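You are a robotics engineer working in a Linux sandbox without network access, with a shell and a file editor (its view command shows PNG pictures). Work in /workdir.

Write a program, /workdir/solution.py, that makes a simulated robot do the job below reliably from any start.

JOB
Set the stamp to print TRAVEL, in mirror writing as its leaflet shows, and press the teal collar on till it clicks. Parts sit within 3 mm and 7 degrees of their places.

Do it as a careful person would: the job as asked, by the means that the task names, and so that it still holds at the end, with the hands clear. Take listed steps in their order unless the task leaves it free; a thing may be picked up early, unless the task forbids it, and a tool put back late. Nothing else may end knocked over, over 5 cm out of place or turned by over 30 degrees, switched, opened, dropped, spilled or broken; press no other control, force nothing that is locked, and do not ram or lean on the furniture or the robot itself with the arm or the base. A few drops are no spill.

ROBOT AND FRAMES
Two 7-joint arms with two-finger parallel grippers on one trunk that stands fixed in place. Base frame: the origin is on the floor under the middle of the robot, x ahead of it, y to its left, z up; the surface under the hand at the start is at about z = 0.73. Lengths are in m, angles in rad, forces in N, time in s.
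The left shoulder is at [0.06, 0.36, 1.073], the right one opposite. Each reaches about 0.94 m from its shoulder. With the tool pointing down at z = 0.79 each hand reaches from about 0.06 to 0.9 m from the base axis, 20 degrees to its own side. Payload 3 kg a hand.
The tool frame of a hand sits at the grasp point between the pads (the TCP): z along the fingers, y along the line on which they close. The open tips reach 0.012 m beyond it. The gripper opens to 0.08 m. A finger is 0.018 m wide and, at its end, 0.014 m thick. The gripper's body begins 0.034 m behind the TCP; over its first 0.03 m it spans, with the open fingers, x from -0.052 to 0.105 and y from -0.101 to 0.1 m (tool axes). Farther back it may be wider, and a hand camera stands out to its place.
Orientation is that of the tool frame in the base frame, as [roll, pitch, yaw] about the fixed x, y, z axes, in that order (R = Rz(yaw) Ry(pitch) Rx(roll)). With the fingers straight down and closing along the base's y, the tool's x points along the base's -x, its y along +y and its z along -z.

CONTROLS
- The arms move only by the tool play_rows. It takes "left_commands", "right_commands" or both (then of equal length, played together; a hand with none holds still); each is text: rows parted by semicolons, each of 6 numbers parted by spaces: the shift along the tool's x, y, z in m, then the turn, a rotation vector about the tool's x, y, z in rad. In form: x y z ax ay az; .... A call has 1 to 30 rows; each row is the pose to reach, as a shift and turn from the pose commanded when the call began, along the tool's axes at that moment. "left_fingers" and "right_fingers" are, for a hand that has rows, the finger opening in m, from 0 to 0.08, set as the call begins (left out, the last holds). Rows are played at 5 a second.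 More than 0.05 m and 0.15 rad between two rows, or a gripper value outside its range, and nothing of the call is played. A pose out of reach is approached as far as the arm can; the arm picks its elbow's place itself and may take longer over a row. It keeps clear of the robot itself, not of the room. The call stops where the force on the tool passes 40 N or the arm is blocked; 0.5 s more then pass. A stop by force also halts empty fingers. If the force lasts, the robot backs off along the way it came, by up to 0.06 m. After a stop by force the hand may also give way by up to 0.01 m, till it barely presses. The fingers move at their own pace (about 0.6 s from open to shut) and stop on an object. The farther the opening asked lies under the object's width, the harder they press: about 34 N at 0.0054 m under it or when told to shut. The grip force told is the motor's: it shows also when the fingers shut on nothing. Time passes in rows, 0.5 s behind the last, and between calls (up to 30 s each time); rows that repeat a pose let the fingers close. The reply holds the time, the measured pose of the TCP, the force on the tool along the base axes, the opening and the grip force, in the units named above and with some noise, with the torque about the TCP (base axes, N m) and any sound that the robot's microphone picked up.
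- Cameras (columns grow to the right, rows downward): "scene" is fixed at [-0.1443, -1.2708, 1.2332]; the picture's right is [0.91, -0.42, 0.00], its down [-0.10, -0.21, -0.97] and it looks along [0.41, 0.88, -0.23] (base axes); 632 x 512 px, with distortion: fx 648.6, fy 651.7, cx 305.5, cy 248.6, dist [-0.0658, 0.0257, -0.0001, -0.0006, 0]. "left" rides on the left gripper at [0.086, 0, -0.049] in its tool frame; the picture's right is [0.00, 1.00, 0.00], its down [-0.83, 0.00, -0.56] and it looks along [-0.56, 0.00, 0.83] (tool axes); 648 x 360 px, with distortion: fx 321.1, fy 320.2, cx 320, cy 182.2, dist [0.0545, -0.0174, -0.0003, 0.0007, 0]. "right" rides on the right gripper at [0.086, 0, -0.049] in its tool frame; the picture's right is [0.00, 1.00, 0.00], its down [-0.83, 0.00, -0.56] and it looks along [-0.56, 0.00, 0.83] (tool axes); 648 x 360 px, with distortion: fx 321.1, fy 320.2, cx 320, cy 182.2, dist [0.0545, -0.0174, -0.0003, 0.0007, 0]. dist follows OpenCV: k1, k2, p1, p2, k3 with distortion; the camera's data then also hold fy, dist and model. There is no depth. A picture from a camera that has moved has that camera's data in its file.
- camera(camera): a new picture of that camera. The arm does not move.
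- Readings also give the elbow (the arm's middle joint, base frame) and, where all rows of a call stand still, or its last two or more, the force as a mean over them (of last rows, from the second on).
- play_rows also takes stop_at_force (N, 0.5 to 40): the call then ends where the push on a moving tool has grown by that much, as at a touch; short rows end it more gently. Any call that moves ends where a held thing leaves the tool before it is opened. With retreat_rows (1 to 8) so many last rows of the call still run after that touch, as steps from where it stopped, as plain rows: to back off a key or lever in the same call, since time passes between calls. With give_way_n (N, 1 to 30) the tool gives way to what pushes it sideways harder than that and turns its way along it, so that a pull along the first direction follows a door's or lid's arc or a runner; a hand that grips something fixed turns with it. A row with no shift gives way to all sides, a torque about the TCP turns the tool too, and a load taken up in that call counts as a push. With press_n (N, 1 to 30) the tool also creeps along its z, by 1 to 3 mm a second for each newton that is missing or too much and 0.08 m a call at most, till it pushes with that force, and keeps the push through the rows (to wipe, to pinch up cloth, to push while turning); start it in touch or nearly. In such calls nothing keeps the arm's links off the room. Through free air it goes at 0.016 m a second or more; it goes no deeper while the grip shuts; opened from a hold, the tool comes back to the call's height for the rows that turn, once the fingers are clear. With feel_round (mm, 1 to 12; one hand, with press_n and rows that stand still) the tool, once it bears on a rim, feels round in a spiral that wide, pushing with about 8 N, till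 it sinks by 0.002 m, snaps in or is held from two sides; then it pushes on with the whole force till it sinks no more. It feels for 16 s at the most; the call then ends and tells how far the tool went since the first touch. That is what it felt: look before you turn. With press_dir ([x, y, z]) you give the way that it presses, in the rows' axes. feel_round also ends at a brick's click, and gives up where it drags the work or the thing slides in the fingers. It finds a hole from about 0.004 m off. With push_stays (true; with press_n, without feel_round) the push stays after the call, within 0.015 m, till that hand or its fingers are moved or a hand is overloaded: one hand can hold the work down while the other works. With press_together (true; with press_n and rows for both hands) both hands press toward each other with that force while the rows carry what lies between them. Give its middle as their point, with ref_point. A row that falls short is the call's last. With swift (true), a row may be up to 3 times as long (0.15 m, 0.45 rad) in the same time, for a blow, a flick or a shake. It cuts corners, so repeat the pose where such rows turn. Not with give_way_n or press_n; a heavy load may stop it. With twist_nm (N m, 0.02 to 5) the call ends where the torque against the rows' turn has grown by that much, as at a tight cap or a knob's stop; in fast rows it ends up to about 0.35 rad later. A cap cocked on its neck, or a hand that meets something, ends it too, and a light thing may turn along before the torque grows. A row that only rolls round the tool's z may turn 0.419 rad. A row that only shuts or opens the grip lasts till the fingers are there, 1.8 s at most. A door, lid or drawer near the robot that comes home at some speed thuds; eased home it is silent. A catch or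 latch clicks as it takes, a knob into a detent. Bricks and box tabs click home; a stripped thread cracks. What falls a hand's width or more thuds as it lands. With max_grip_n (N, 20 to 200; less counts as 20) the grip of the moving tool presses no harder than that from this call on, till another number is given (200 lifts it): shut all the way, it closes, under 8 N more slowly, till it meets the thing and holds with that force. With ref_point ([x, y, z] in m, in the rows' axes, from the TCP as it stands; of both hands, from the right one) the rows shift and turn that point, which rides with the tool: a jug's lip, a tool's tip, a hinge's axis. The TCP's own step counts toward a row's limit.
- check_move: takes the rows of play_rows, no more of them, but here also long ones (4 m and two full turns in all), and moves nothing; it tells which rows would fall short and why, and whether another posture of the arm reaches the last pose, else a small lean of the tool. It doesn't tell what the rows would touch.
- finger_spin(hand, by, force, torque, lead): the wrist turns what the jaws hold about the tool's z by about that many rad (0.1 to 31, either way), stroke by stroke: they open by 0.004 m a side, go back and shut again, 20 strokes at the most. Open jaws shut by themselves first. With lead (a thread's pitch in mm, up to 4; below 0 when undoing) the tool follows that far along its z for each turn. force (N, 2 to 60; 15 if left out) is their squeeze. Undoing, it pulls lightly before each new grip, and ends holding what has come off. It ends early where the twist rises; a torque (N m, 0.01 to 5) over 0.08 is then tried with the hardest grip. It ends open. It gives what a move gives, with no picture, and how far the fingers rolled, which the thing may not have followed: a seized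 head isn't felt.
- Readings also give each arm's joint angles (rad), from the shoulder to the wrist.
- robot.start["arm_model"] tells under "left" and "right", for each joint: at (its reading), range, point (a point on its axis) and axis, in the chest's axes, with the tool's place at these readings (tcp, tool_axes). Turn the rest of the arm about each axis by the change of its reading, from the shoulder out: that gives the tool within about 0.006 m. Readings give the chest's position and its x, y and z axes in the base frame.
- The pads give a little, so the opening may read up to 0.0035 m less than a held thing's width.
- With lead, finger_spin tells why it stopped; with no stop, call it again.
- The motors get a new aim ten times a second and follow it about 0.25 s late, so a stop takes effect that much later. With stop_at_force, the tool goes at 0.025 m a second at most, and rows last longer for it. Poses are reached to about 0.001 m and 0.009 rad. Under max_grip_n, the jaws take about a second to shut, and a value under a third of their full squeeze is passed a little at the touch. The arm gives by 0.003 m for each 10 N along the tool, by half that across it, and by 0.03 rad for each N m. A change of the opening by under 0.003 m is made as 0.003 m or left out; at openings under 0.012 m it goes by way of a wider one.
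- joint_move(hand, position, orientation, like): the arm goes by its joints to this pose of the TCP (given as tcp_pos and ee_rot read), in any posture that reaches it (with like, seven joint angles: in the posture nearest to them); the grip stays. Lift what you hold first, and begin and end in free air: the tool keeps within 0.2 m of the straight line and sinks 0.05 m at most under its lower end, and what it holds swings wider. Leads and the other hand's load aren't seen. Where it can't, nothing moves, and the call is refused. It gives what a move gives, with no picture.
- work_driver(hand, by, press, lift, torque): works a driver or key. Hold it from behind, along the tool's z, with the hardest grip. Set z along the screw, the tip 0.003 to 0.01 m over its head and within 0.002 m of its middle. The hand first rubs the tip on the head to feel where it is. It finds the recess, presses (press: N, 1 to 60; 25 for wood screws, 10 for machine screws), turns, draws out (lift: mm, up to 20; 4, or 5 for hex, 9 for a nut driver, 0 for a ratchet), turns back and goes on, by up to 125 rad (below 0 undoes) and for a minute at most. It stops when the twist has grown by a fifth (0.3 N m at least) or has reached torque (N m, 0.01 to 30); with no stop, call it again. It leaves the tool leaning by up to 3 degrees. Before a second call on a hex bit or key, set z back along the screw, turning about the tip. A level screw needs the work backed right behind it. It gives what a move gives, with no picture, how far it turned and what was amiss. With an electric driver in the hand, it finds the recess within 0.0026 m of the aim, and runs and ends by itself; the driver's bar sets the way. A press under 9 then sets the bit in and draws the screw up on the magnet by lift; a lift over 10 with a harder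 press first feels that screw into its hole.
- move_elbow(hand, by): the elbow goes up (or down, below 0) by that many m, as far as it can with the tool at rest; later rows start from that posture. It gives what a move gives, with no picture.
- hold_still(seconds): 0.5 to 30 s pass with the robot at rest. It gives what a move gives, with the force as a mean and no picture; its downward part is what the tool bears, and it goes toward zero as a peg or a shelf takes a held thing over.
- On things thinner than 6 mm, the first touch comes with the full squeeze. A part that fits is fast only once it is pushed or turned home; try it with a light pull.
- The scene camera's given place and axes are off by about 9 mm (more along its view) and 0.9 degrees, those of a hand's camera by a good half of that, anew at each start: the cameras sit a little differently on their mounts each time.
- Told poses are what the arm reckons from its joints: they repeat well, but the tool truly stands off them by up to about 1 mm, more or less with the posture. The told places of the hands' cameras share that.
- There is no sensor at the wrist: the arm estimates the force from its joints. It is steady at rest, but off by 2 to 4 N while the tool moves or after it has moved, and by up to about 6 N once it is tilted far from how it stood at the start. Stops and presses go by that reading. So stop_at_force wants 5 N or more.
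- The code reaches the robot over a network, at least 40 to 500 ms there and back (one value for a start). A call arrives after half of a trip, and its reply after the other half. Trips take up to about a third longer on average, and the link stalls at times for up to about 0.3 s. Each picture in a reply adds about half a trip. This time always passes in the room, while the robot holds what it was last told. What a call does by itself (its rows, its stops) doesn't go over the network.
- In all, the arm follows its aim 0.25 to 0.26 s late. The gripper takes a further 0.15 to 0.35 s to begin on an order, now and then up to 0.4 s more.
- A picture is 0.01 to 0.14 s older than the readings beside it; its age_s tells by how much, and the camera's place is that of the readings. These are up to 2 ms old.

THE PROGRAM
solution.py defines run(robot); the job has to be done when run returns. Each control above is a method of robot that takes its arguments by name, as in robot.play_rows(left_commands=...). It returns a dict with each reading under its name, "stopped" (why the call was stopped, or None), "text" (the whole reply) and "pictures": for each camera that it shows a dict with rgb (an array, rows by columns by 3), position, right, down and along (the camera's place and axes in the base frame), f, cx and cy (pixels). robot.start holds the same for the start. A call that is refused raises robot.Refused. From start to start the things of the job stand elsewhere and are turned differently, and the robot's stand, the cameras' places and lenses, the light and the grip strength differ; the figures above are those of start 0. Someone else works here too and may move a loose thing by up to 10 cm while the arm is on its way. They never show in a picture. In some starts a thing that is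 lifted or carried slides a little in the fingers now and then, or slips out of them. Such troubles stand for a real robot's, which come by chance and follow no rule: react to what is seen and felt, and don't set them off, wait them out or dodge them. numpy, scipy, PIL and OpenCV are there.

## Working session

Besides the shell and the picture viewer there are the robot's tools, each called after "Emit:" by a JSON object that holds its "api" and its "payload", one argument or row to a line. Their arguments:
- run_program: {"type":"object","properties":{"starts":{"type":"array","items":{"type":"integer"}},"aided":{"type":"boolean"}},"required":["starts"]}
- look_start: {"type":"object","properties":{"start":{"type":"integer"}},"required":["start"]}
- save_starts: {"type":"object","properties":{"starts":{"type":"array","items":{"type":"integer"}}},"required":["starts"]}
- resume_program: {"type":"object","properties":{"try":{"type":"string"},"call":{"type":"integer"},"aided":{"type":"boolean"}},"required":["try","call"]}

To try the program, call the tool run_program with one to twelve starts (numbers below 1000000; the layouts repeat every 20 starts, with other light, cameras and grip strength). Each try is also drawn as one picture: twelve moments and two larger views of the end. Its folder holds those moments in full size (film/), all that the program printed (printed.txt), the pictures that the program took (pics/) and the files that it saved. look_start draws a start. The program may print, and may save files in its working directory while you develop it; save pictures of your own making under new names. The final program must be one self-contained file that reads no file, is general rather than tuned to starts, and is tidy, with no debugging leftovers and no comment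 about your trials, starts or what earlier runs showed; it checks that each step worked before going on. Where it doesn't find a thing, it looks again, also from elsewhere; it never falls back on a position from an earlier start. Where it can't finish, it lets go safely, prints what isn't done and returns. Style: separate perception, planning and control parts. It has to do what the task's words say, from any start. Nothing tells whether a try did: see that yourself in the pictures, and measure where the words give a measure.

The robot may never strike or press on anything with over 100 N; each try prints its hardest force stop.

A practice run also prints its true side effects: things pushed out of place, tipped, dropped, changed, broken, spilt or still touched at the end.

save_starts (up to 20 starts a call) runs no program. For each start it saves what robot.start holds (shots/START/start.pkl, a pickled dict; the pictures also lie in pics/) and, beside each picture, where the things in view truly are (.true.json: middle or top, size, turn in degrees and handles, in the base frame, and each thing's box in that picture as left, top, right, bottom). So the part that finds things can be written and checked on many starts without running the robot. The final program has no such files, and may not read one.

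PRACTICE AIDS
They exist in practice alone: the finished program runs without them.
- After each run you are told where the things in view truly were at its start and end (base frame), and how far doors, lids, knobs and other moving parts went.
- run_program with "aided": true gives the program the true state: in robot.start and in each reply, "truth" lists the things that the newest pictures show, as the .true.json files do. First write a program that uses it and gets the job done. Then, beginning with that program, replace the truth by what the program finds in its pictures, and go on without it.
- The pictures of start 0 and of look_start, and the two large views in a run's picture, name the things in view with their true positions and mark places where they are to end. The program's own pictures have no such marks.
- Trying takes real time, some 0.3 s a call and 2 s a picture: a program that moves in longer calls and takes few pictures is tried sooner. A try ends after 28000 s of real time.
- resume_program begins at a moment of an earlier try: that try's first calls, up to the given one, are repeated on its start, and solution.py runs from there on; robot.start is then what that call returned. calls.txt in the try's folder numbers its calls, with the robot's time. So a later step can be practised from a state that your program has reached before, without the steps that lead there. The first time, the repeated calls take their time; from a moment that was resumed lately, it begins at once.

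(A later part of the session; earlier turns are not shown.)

View /workdir/tmp/a.png

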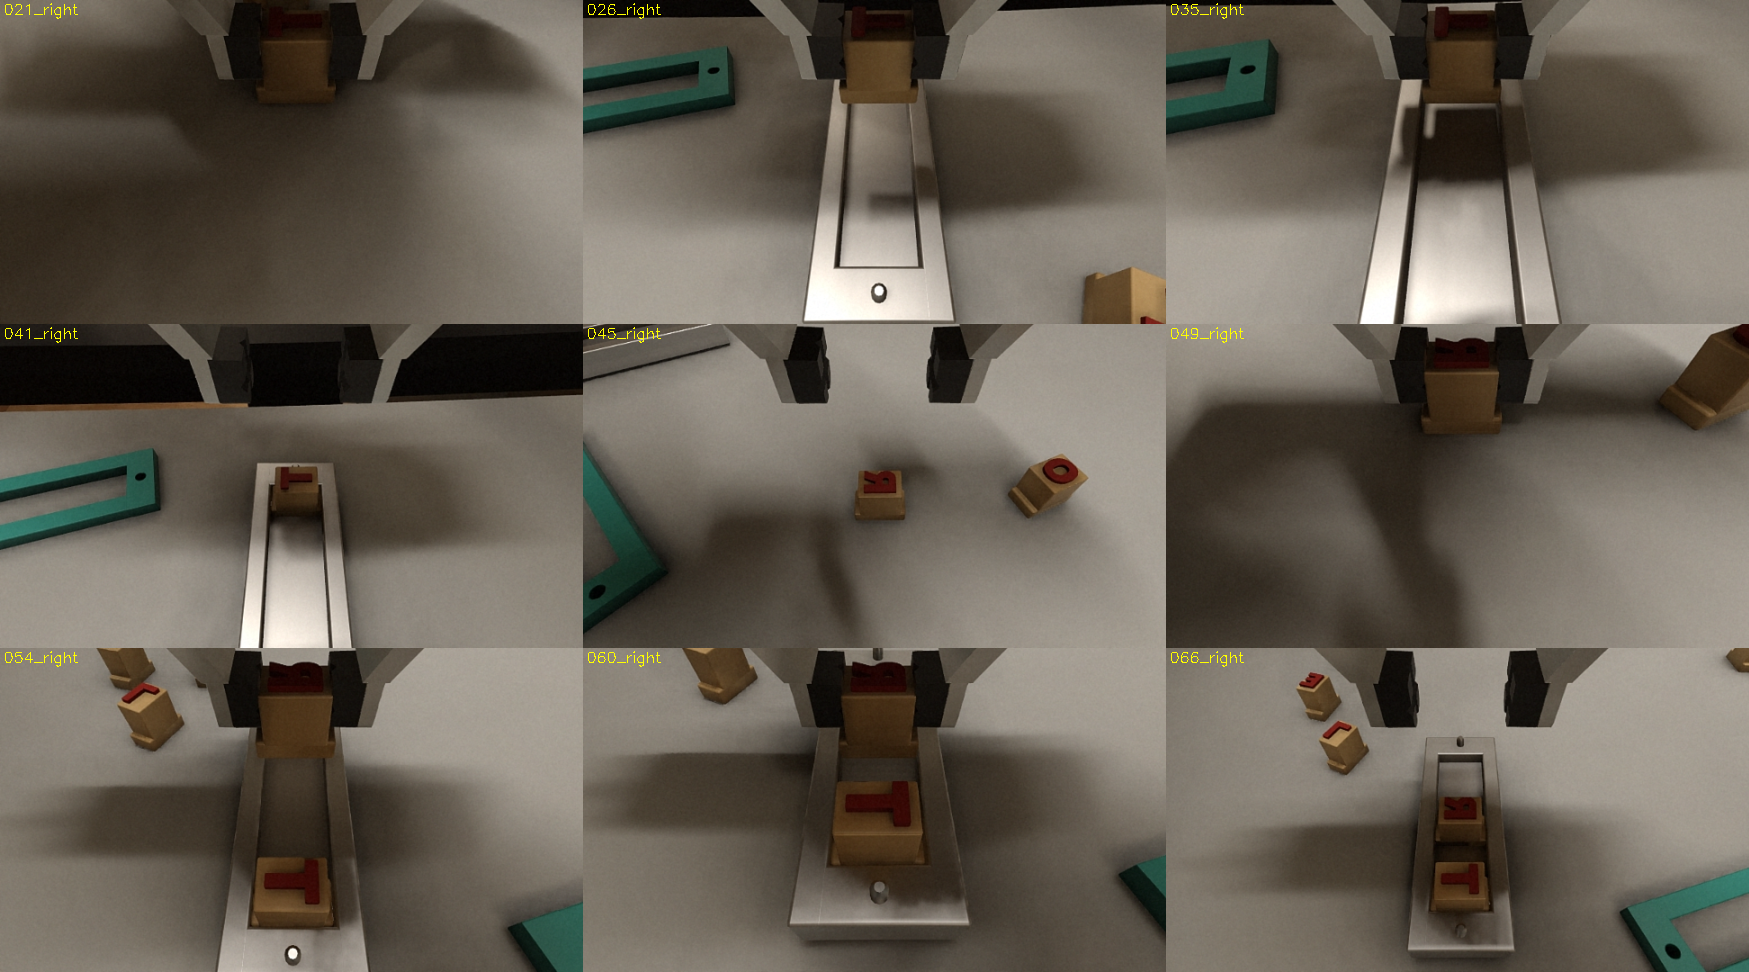

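```bash
cd /workdir && ls -la . src dev runs tmp | head -120 && cat build.py && cat src/a_geom.py
```

```text
.:
total 72
drwxr-xr-x  9 agent agent  4096 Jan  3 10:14 .
drwxr-xr-x 22 root  root   4096 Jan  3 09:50 ..
-rw-r--r--  1 agent agent   450 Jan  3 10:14 build.py
drwxr-xr-x  2 agent agent  4096 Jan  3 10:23 dev
drwxr-xr-x  2 agent agent  4096 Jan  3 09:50 pics
drwxr-xr-x  6 agent agent  4096 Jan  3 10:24 runs
drwxr-xr-x 22 agent agent  4096 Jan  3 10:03 shots
-rw-r--r--  1 agent agent 30291 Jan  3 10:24 solution.py
drwxr-xr-x  2 agent agent  4096 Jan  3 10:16 src
drwxr-xr-x  3 agent agent  4096 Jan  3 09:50 start0
drwxr-xr-x  2 agent agent  4096 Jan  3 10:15 tmp

dev:
total 60
drwxr-xr-x 2 agent agent 4096 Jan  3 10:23 .
drwxr-xr-x 9 agent agent 4096 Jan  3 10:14 ..
-rw-r--r-- 1 agent agent 5677 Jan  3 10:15 ba.py
-rw-r--r-- 1 agent agent 2497 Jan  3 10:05 base.py
-rw-r--r-- 1 agent agent 1288 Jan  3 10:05 e1.py
-rw-r--r-- 1 agent agent 1896 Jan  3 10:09 e2.py
-rw-r--r-- 1 agent agent 7931 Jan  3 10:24 e3.py
-rw-r--r-- 1 agent agent 1742 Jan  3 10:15 glyph.py
-rw-r--r-- 1 agent agent 1192 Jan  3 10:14 meas.py
-rw-r--r-- 1 agent agent 2008 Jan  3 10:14 off.py
-rw-r--r-- 1 agent agent  732 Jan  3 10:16 t1.py
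-rw-r--r-- 1 agent agent 2151 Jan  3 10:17 t2.py
-rw-r--r-- 1 agent agent  295 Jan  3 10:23 trk.py

runs:
total 24
drwxr-xr-x 6 agent agent 4096 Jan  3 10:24 .
drwxr-xr-x 9 agent agent 4096 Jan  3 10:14 ..
drwxr-xr-x 4 agent agent 4096 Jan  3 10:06 002_start0
drwxr-xr-x 4 agent agent 4096 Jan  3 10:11 003_start0
drwxr-xr-x 4 agent agent 4096 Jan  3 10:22 004_start15
drwxr-xr-x 4 agent agent 4096 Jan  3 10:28 005_start15

src:
total 36
drwxr-xr-x 2 agent agent  4096 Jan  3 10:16 .
drwxr-xr-x 9 agent agent  4096 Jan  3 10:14 ..
-rw-r--r-- 1 agent agent  1700 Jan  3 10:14 a_geom.py
-rw-r--r-- 1 agent agent  7237 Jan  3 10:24 b_shapes.py
-rw-r--r-- 1 agent agent 11833 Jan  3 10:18 c_view.py
-rw-r--r-- 1 agent agent  1596 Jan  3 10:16 glyphs.py

tmp:
total 130764
drwxr-xr-x 2 agent agent      4096 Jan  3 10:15 .
drwxr-xr-x 9 agent agent      4096 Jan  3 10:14 ..
-rw-r--r-- 1 agent agent   2042385 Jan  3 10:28 a.png
-rw-r--r-- 1 agent agent    678361 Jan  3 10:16 b.png
-rw-r--r-- 1 agent agent 112022824 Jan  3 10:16 ba.pkl
-rw-r--r-- 1 agent agent   2261275 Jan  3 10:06 c.png
-rw-r--r-- 1 agent agent      2125 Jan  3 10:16 cal0.pkl
-rw-r--r-- 1 agent agent       702 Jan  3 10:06 grid.py
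-rw-r--r-- 1 agent agent     22340 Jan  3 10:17 lib.py
-rw-r--r-- 1 agent agent   3349166 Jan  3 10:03 m0.png
-rw-r--r-- 1 agent agent   3346120 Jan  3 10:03 m1.png
-rw-r--r-- 1 agent agent   3372240 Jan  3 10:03 m2.png
-rw-r--r-- 1 agent agent   3415208 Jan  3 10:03 m3.png
-rw-r--r-- 1 agent agent   3345197 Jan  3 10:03 m4.png
-rw-r--r-- 1 agent agent       512 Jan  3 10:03 mont.py
-rw-r--r-- 1 agent agent       761 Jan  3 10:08 mount.py
-rw-r--r-- 1 agent agent       665 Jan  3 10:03 summ.py
import sys,glob
def source(parts=None):
    out=''
    for f in sorted(glob.glob('/workdir/src/[a-z]_*.py')):
        if parts and f.split('/')[-1][0] not in parts: continue
        out+=open(f).read()
    return out.replace('#GLYPHS\n',open('/workdir/src/glyphs.py').read())
if __name__=='__main__':
    s=source()
    for f in sys.argv[1:]: s+='\n\n'+open(f).read()
    open('/workdir/solution.py','w').write(s)
    compile(s,'solution.py','exec')
import itertools
import math
import re

import cv2
import numpy as np
from scipy.optimize import minimize
from scipy.spatial.transform import Rotation

MM = 0.001
DEG = math.pi / 180


# ======================================================================
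# Geometry
# ======================================================================

def pose(position=(0, 0, 0), rotation=None):
    """A 4 x 4 rigid transform."""
    result = np.eye(4)
    result[:3, 3] = position
    if rotation is not None:
        result[:3, :3] = rotation
    return result


def turn(vector):
    """The transform that turns by a rotation vector."""
    return pose(rotation=Rotation.from_rotvec(np.array(vector, float)).as_matrix())


def upright(x, y, z, yaw):
    return pose((x, y, z)) @ turn((0, 0, yaw))


def from_twist(twist):
    return pose(twist[:3]) @ turn(twist[3:])


def to_twist(transform):
    return np.r_[transform[:3, 3], Rotation.from_matrix(transform[:3, :3]).as_rotvec()]


def inverse(transform):
    back = transform[:3, :3].T
    return pose(-back @ transform[:3, 3], back)


def carry(transform, points):
    return np.asarray(points, float) @ transform[:3, :3].T + transform[:3, 3]


def yaw_of(transform):
    return math.atan2(transform[1, 0], transform[0, 0])


def tilt_of(transform):
    return math.acos(min(1.0, max(-1.0, transform[2, 2])))


def wrap(angle, period=2 * math.pi):
    return (angle + period / 2) % period - period / 2


def unit(vectors):
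    return vectors / np.maximum(np.linalg.norm(vectors, axis=-1, keepdims=True), 1e-12)


def apart(first, second):
    """The level distance between two poses."""
    return float(np.linalg.norm(first[:2, 3] - second[:2, 3]))
```

```bash
cd /workdir && cat src/b_shapes.py && wc src/glyphs.py && head -c 1500 src/glyphs.py
```

```text
# ======================================================================
# What the parts look like (figures in mm)
# ======================================================================

NOTHING, METAL, WOOD, RED, TEAL, FINGER = range(6)

WORD = "TRAVEL"
TABLE_Z = 0.73

HOLDER_SIZE = (135.2, 47.3, 19.7)
SOLE_HEIGHT = 2.0
POCKET_SIZE = (102.3, 29.4, 8.0)
PIN_X, PIN_RADIUS, PIN_TOP = 60.0, 2.5, 27.0
COLLAR_SIZE = (135.9, 45.8, 8.3)
WINDOW_SIZE = (103.3, 24.0)
HOLE_RADIUS = 3.2
FOOT_DEPTH, FOOT_HEIGHT = 27.6, 7.0
BODY_DEPTH, BODY_HEIGHT = 21.6, 25.5
BLOCK_HEIGHT = 27.8
BLOCK_WIDTH = {"T": 16.5, "R": 16.0, "A": 17.7, "V": 17.4, "E": 14.9, "L": 14.7, "O": 17.6, "S": 15.6}

#GLYPHS

GLYPH_CELL, GLYPH_SPAN = 0.1, 16.0


def draw_glyph(outlines):
    """The letter as a square mask that reaches GLYPH_SPAN to each side."""
    size = int(round(2 * GLYPH_SPAN / GLYPH_CELL)) + 1
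    mask = np.zeros((size, size), np.uint8)
    corners = [np.round((np.reshape(line, (-1, 2)) + GLYPH_SPAN) / GLYPH_CELL).astype(np.int32)
               for line in outlines]
    cv2.fillPoly(mask, corners, 1)
    return mask


def along_outline(corners, height, spacing):
    """Points and directions spread along a closed level outline."""
    corners = np.reshape(corners, (-1, 2))
    sides = np.roll(corners, -1, axis=0) - corners
    lengths = np.linalg.norm(sides, axis=1)
    starts = np.cumsum(lengths) - lengths
    places = np.arange(spacing / 2, lengths.sum(), spacing)
    side = np.searchsorted(starts, places) - 1
    directions = unit(sides)[side]
    points = corners[side] + directions * (places - starts[side])[:, None]
    return np.c_[points, np.full(len(points), height)], np.c_[directions, np.zeros(len(points))]


def circle(x, radius):
    angles = np.linspace(0, 2 * math.pi, 24, endpoint=False)
    return np.c_[x + radius * np.cos(angles), radius * np.sin(angles)]


class Shape:
    """A solid made of boxes (x0, x1, y0, y1, z0, z1), with points along its edges."""

    def __init__(self, material, boxes, spacing=None, studs=(), lines=(), glyph=None):
        self.material = material
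        boxes = np.array(boxes, float).reshape(-1, 3, 2)
        solids = np.concatenate([boxes, np.array(studs, float).reshape(-1, 3, 2)]) * MM
        self.low, self.high = solids[:, :, 0], solids[:, :, 1]
        self.middle = (self.low.min(0) + self.high.max(0)) / 2
        self.radius = np.linalg.norm(self.high.max(0) - self.middle) + 2 * MM
        self.glyph = None if glyph is None else draw_glyph(glyph)
        if spacing:
            edges = [self._box_edges(boxes, spacing), *lines]
            for outline, height in itertools.product(glyph or (), (BODY_HEIGHT, BLOCK_HEIGHT)):
                edges.append(along_outline(outline, height, spacing))
            self.points = np.concatenate([points for points, _ in edges]) * MM
            self.directions = np.concatenate([directions for _, directions in edges])

    @staticmethod
    def _box_edges(boxes, spacing):
        """Points on those edges of the boxes that are also edges of their union."""
        found = {}
        for box, axis in itertools.product(boxes, range(3)):
            across = [other for other in range(3) if other != axis]
            count = max(1, int((box[axis, 1] - box[axis, 0]) / spacing))
            for place, corner in itertools.product(np.linspace(*box[axis], count + 2)[1:-1],
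                                                   itertools.product(*box[across])):
                point = np.zeros(3)
                point[axis], point[across] = place, corner
                probes = np.tile(point, (4, 1))
                probes[:, across] += 0.05 * np.array([(1, 1), (1, -1), (-1, 1), (-1, -1)])
                inside = ((probes[:, None] > boxes[:, :, 0]) & (probes[:, None] < boxes[:, :, 1])).all(2).any(1)
                if inside.sum() % 2:
                    found[tuple(point.round(2))] = np.eye(3)[axis]
        return np.array(list(found)), np.array(list(found.values()))

    def cast(self, origin, rays):
        """How far rays (in the shape's frame) go till they meet it, and what they meet."""
        rays = np.where(np.abs(rays) < 1e-9, 1e-9, rays)
        first = (self.low - origin) / rays[:, None]
        second = (self.high - origin) / rays[:, None]
        enter, leave = np.minimum(first, second).max(2), np.maximum(first, second).min(2)
        distance = np.where((enter < leave) & (enter > 0), enter, np.inf).min(1)
        material = np.full(len(rays), self.material)
        if self.glyph is not None:
            for height in np.linspace(BODY_HEIGHT, BLOCK_HEIGHT, 6) * MM:
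                reach = (height - origin[2]) / rays[:, 2]
                cells = ((origin[:2] + rays[:, :2] * reach[:, None]) / MM + GLYPH_SPAN) / GLYPH_CELL
                cells = np.clip(np.round(cells), 0, len(self.glyph) - 1).astype(int)
                hit = (self.glyph[cells[:, 1], cells[:, 0]] > 0) & (reach > 0) & (reach < distance + 1e-6)
                distance[hit], material[hit] = reach[hit], RED
        return distance, material


def frame_boxes(outer, inner, bottom, top):
    x, y, inner_x, inner_y = outer[0] / 2, outer[1] / 2, inner[0] / 2, inner[1] / 2
    return [(-x, x, inner_y, y, bottom, top), (-x, x, -y, -inner_y, bottom, top),
            (inner_x, x, -inner_y, inner_y, bottom, top), (-x, -inner_x, -inner_y, inner_y, bottom, top)]


def centred_box(length, depth, bottom, top, x=0.0):
    return (x - length / 2, x + length / 2, -depth / 2, depth / 2, bottom, top)


def block_shape(letter):
    width = BLOCK_WIDTH[letter]
    boxes = [centred_box(width, FOOT_DEPTH, 0, FOOT_HEIGHT), centred_box(width, BODY_DEPTH, FOOT_HEIGHT, BODY_HEIGHT)]
    return Shape(WOOD, boxes, spacing=1.0, glyph=GLYPHS.get(letter))


def fingers_shape(opening):
    """The fingers in the tool's frame, a little larger than they are."""
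    gap = opening / MM / 2 - 0.5
    boxes = [(-9.5, 9.5, gap, gap + 18, -11, 12.5), (-12, 12, gap + 4, gap + 55, -40, -2)]
    return Shape(FINGER, boxes + [(x0, x1, -y1, -y0, z0, z1) for x0, x1, y0, y1, z0, z1 in boxes])


POCKET_FLOOR = HOLDER_SIZE[2] - POCKET_SIZE[2]
HOLDER = Shape(METAL, frame_boxes(HOLDER_SIZE, POCKET_SIZE, SOLE_HEIGHT, HOLDER_SIZE[2])
               + [centred_box(*POCKET_SIZE[:2], SOLE_HEIGHT, POCKET_FLOOR)], spacing=2.0,
               studs=[centred_box(2 * PIN_RADIUS, 2 * PIN_RADIUS, HOLDER_SIZE[2], PIN_TOP, x)
                      for x in (-PIN_X, PIN_X)])
COLLAR = Shape(TEAL, frame_boxes(COLLAR_SIZE, WINDOW_SIZE, 0, COLLAR_SIZE[2]), spacing=1.5,
               lines=[along_outline(circle(x, HOLE_RADIUS), COLLAR_SIZE[2], 1.0) for x in (-PIN_X, PIN_X)])
BLOCKS = {letter: block_shape(letter) for letter in BLOCK_WIDTH}


ON_TABLE = np.array([0.05, 0.05, 0.3 * MM, 0.002, 0.002, 1.0])


class Body:
    """A shape at a pose in the base frame; `play` is how far off that may be, along and about its axes."""

    def __init__(self, name, shape, place, play=ON_TABLE):
        self.name, self.shape, self.pose, self.play = name, shape, place, play

    @property
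    def middle(self):
        return carry(self.pose, self.shape.middle)

    def moved(self, place, play=ON_TABLE):
        return Body(self.name, self.shape, place, play)
  21  262 1596 src/glyphs.py
# The raised letters as seen from above, upright along +y: outlines of x, y pairs, holes last.
GLYPHS = {
    "T": [(-6.5, 7.9, 6.5, 7.9, 6.5, 3.8, 2.3, 3.8, 2.3, -7.9, -2.3, -7.9, -2.3, 3.8, -6.5, 3.8)],
    "R": [(6.1, 7.9, 6.1, -7.9, 1.7, -7.9, 1.7, -2.2, 0.3, -2.2, -2.0, -7.9, -6.3, -7.9, -3.8, -1.4,
           -5.5, 0.4, -6.2, 3.0, -5.7, 5.6, -4.0, 7.3, -1.5, 7.9),
          (1.7, 4.2, 1.7, 1.6, -1.0, 1.6, -1.8, 2.9, -1.0, 4.2)],
    "A": [(2.5, 7.9, 7.0, -7.9, 2.7, -7.9, 2.0, -5.4, -2.0, -5.4, -2.7, -7.9, -7.0, -7.9, -2.5, 7.9),
          (0.0, 3.2, 1.3, -1.8, -1.3, -1.8)],
    "V": [(6.9, 7.9, 2.4, -7.9, -2.4, -7.9, -6.9, 7.9, -2.4, 7.9, 0.0, -1.4, 2.4, 7.9)],
    "E": [(5.7, 7.9, 5.7, -7.9, -5.7, -7.9, -5.7, -4.0, 1.3, -4.0, 1.3, -1.9, -4.6, -1.9, -4.6, 2.0,
           1.3, 2.0, 1.3, 4.0, -5.6, 4.0, -5.6, 7.9)],
    "L": [(5.6, 7.9, 5.6, -7.9, -5.6, -7.9, -5.6, -3.8, 1.2, -3.8, 1.2, 7.9)],
    "O": [(0.0, 7.9, 3.3, 7.2, 5.4, 5.4, 6.6, 2.8, 6.9, 0.0, 6.6, -2.8, 5.4, -5.4, 3.3, -7.2, 0.0, -7.9,
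           -3.3, -7.2, -5.4, -5.4, -6.6, -2.8, -6.9, 0.0, -6.6, 2.8, -5.4, 5.4, -3.3, 7.2),
          (0.0, 4.2, 1.8, 3.4, 2.6, 1.4, 2.6, -1.4, 1.8, -3.4, 0.0, -4.2, -1.8, -3.4, -2.6, -1.4,
           -2.6, 1.4, -1.8, 3.4)],
    "S": [(0.0, 7.9, 3.0, 7.3, 5.0, 5.6, 5.6, 3.3, 5.0, 0.9, 3.2, -0.8, -0.8, -2.1, -1.5, -3.2, -0.2, -4.2,
           1.4, -3.7, 2.0, -2.0, 6.0, -2.6, 5.3, -5.6, 3.2, -7.4, 0.0, -7.9, -3.2, -7.3, -5.3, -5.5,
           -5.9, -3.0, -5.2, -0.4, -3.2, 1.3, 0.8,
```

```bash
cd /workdir && cat src/c_view.py
```

```text
# ======================================================================
# Perception: pictures, and fitting shapes to their edges
# ======================================================================

class Eye:
    """A hand camera; `correction` leads from its told pose to its true one."""

    def __init__(self):
        self.correction = np.eye(4)


def camera_pose(picture):
    axes = np.column_stack([picture["right"], picture["down"], picture["along"]])
    return pose(picture["position"], Rotation.from_matrix(axes).as_matrix())


def sample(image, pixels):
    """Bilinear samples of an image at a grid of (column, row) places."""
    pixels = np.asarray(pixels, np.float32)
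    return cv2.remap(image, pixels[..., 0], pixels[..., 1], cv2.INTER_LINEAR, borderMode=cv2.BORDER_REPLICATE)


def tint(colours, material):
    """How strongly colours lean toward that of a material, whatever their brightness."""
    red, green, blue = np.moveaxis(np.log(colours + 6.0), -1, 0)
    if material == RED:
        return red - green
    if material == WOOD:
        return red - blue
    return green - red


class View:
    """One picture of a hand camera, with the tool's pose and opening as it was taken."""

    def __init__(self, picture, eye, tool, opening):
        self.eye, self.tool, self.told = eye, tool, camera_pose(picture)
        self.fingers = Body("fingers", fingers_shape(opening), tool)
        self.focal = np.array([picture["f"], picture.get("fy", picture["f"])], float)
        self.centre = np.array([picture["cx"], picture["cy"]], float)
        self.distortion = np.array(picture.get("dist", np.zeros(5)), float)
        self.colours = cv2.GaussianBlur(np.asarray(picture["rgb"], np.float32), (0, 0), 0.6)
        self.size = np.array(self.colours.shape[1::-1])

    @property
    def pose(self):
        return self.told @ self.eye.correction

    @property
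    def origin(self):
        return self.pose[:3, 3]

    def project(self, points):
        """Pixels of base-frame points; those far out of view come out as (-1000, -1000)."""
        local = carry(inverse(self.pose), points)
        depth = np.maximum(local[..., 2], 1e-6)
        x, y = local[..., 0] / depth, local[..., 1] / depth
        wide = x * x + y * y > 2.2
        x, y = np.where(wide, 0, x), np.where(wide, 0, y)
        k1, k2, p1, p2, k3 = self.distortion
        r2 = x * x + y * y
        radial = 1 + r2 * (k1 + r2 * (k2 + r2 * k3))
        bent = np.stack([x * radial + 2 * p1 * x * y + p2 * (r2 + 2 * x * x),
                         y * radial + p1 * (r2 + 2 * y * y) + 2 * p2 * x * y], axis=-1)
        return np.where(wide[..., None], -1000.0, bent * self.focal + self.centre)

    def rays(self, pixels):
        """Unit base-frame directions through pixels."""
        matrix = np.array([[self.focal[0], 0, self.centre[0]], [0, self.focal[1], self.centre[1]], [0, 0, 1]])
        flat = cv2.undistortPoints(np.array(pixels, float).reshape(-1, 1, 2), matrix, self.distortion)[:, 0]
        return unit(np.c_[flat, np.ones(len(flat))]) @ self.pose[:3, :3].T

    def on_level(self, pixels, height):
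        """Where the rays through pixels meet a level plane."""
        rays = self.rays(pixels)
        return self.origin + rays * ((height - self.origin[2]) / np.minimum(rays[:, 2], -1e-3))[:, None]

    def within(self, pixels, margin=2.0):
        return ((pixels >= margin) & (pixels <= self.size - 1 - margin)).all(-1)

    def cast(self, rays, bodies):
        """The distance and the material of what rays meet first among bodies and the fingers."""
        nearest, material = np.full(len(rays), np.inf), np.full(len(rays), NOTHING)
        origin = self.origin
        for body in [*bodies, self.fingers]:
            toward = body.middle - origin
            near = np.flatnonzero(toward @ toward - (rays @ toward) ** 2 < body.shape.radius ** 2)
            if len(near):
                distance, met = body.shape.cast(carry(inverse(body.pose), origin), rays[near] @ body.pose[:3, :3])
                closer = distance < nearest[near]
                nearest[near[closer]], material[near[closer]] = distance[closer], met[closer]
        return nearest, material


class Matches:
    """The visible edge points of one body in one view, and where the picture has those edges."""

    STEP = 0.5

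    def __init__(self, view, body, others, reach):
        """Edges are sought up to `reach` (m) from where the body's pose puts them."""
        self.view, self.body = view, body
        self.weights = np.zeros(0)
        points = carry(body.pose, body.shape.points)
        pixels = view.project(points)
        ahead = view.project(points + MM * body.shape.directions @ body.pose[:3, :3].T) - pixels
        distance = np.linalg.norm(points - view.origin, axis=1)
        scale = view.focal[0] * MM / distance
        index = np.flatnonzero(view.within(pixels, 4) & (np.linalg.norm(ahead, axis=1) > 0.25 * scale))
        if len(index) < 8:
            return
        tangents = unit(ahead[index])
        normals = np.c_[-tangents[:, 1], tangents[:, 0]]
        usable, contrast, sign = self._sides(pixels[index], normals, distance[index], [body, *others])
        if usable.sum() < 8:
            return
        index = index[usable]
        self.local, self.normals, self.contrast = body.shape.points[index], normals[usable], contrast[usable]
        span = float(np.clip(reach / MM * np.median(scale[index]), 1.5, 24))
        offsets, self.weights = self._search(pixels[index], tangents[usable], sign[usable], span)
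        self.found = pixels[index] + self.normals * offsets[:, None]

    def _sides(self, pixels, normals, distance, bodies):
        """Which points show as an edge, the material that tells it, and on which side that lies."""
        steps = np.array([-1.5, -0.3, 0.3, 1.5])
        probes = pixels[:, None] + steps[None, :, None] * normals[:, None]
        met, material = (part.reshape(-1, 4) for part in self.view.cast(self.view.rays(probes), bodies))
        own = self.body.shape.material
        clear = met[:, 1:3].max(1) > distance - 0.6 * MM
        clear &= met[:, 1:3].min(1) > distance - 2.5 * MM
        clear &= (material != FINGER).all(1)
        contrast, sign = np.full(len(pixels), NOTHING), np.zeros(len(pixels))
        if own != METAL:
            covers = {WOOD: (material == WOOD) | (material == RED), RED: material == RED, TEAL: material == TEAL}
            for kind in (TEAL,) if own == TEAL else (WOOD, RED):
                for side, pattern in ((1, (True, True, False, False)), (-1, (False, False, True, True))):
                    fits = (covers[kind] == pattern).all(1)
                    contrast[fits], sign[fits] = kind, side
        crease = np.isin(material, (NOTHING, own)).all(1) if own == METAL else (material == TEAL).all(1) & (own == TEAL)
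        return clear & (crease | (contrast != NOTHING)), contrast, sign

    def _search(self, pixels, tangents, sign, span):
        """The offset of the likeliest edge across each point, and how plain it is (0 to 1)."""
        pad = 4
        count = int(math.ceil(span / self.STEP)) + 1
        offsets = np.arange(-count - pad, count + pad + 1) * self.STEP
        line = pixels[:, None] + offsets[None, :, None] * self.normals[:, None]
        width = (-2, -1, 0, 1, 2) if self.body.shape.material == METAL else (-0.7, 0, 0.7)
        colours = np.mean([sample(self.view.colours, line + shift * tangents[:, None]) for shift in width], axis=0)
        before, after = colours[:, :-2 * pad], colours[:, 2 * pad:]
        slope = np.linalg.norm(colours[:, pad + 1:1 - pad] - colours[:, pad - 1:-1 - pad], axis=2)
        plain = np.minimum(slope / (np.linalg.norm(before + after, axis=2) / 2 + 30) / 0.06, 1.5)
        for kind in (WOOD, RED, TEAL):
            rows = self.contrast == kind
            change = (tint(before[rows], kind) - tint(after[rows], kind)) * sign[rows, None]
            plain[rows] *= np.clip((change - 0.08) / 0.25, 0, 1.3)
        offsets = offsets[pad:-pad]
        peak = np.zeros(slope.shape, bool)
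        peak[:, 1:-1] = (slope[:, 1:-1] >= slope[:, :-2]) & (slope[:, 1:-1] > slope[:, 2:])
        merit = peak * plain * slope ** 0.3 * np.exp(-0.5 * (offsets / span) ** 2)
        rows, best = np.arange(len(pixels)), np.clip(merit.argmax(1), 1, len(offsets) - 2)
        left, mid, right = (slope[rows, best + shift] for shift in (-1, 0, 1))
        fine = np.clip(0.5 * (left - right) / np.minimum(left - 2 * mid + right, -1e-6), -0.5, 0.5)
        weights = np.clip((plain[rows, best] - 0.15) / 0.6, 0, 1) * peak[rows, best]
        return offsets[best] + fine * self.STEP, weights

    def misses(self):
        """How far (pixels) the model's edges lie from those found."""
        return np.sum((self.view.project(carry(self.body.pose, self.local)) - self.found) * self.normals, axis=1)

    def slopes(self):
        """How the misses change with a twist of the body and with one of the camera."""
        points = carry(self.body.pose, self.local)
        pixels = self.view.project(points)
        gradient = np.stack([np.sum((self.view.project(points + step) - pixels) * self.normals, axis=1)
                             for step in 1e-5 * np.eye(3)], axis=1) / 1e-5
        on_body, on_camera = gradient @ self.body.pose[:3, :3], gradient @ self.view.pose[:3, :3]
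        seen = carry(inverse(self.view.pose), points)
        return np.c_[on_body, np.cross(self.local, on_body)], -np.c_[on_camera, np.cross(seen, on_camera)]

    def agreement(self):
        """How many points have a plain edge where the model has one."""
        return float(np.sum((self.weights > 0.3) & (np.abs(self.misses()) < 1.0)))


MOUNT_PLAY = np.array([5 * MM] * 3 + [0.5 * DEG] * 3)


def fit(bodies, views, others=(), reaches=(3, 1.5, 0.8, 0.6), eye=None):
    """Move bodies (and, if given, the eye's correction) till their edges lie on those in the views.

    Returns for each body the share of its visible edge points that agree with the pictures, and their number.
    """
    firsts = [body.pose for body in bodies]
    count = 6 * len(bodies) + 6
    groups = []
    for reach in reaches:
        groups = [(number, Matches(view, body, [other for other in (*bodies, *others) if other is not body], reach * MM))
                  for view in views for number, body in enumerate(bodies)]
        groups = [(number, matches) for number, matches in groups if len(matches.weights)]
        for tolerance in (max(0.6, 1.5 * reach), max(0.6, reach), 0.6):
            stiffness = np.concatenate([body.play for body in bodies] + [MOUNT_PLAY if eye else np.full(6, 1e-9)]) ** -2
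            drift = [to_twist(inverse(first) @ body.pose) for first, body in zip(firsts, bodies)]
            drift = np.concatenate(drift + [to_twist(eye.correction) if eye else np.zeros(6)])
            normal, pull = np.diag(stiffness), -stiffness * drift
            for number, matches in groups:
                misses, slopes = matches.misses(), np.hstack(matches.slopes())
                weights = matches.weights / (1 + (misses / tolerance) ** 2) * 0.5
                slots = np.r_[6 * number:6 * number + 6, count - 6:count]
                normal[np.ix_(slots, slots)] += slopes.T @ (slopes * weights[:, None])
                pull[slots] -= slopes.T @ (weights * misses)
            step = np.linalg.solve(normal, pull)
            for number, body in enumerate(bodies):
                body.pose = body.pose @ from_twist(step[6 * number:6 * number + 6])
            if eye:
                eye.correction = eye.correction @ from_twist(step[-6:])
    totals = np.zeros((len(bodies), 2))
    for number, matches in groups:
        totals[number] += matches.agreement(), len(matches.weights)
    return [(agreeing / max(visible, 1), int(visible)) for agreeing, visible in totals]
```

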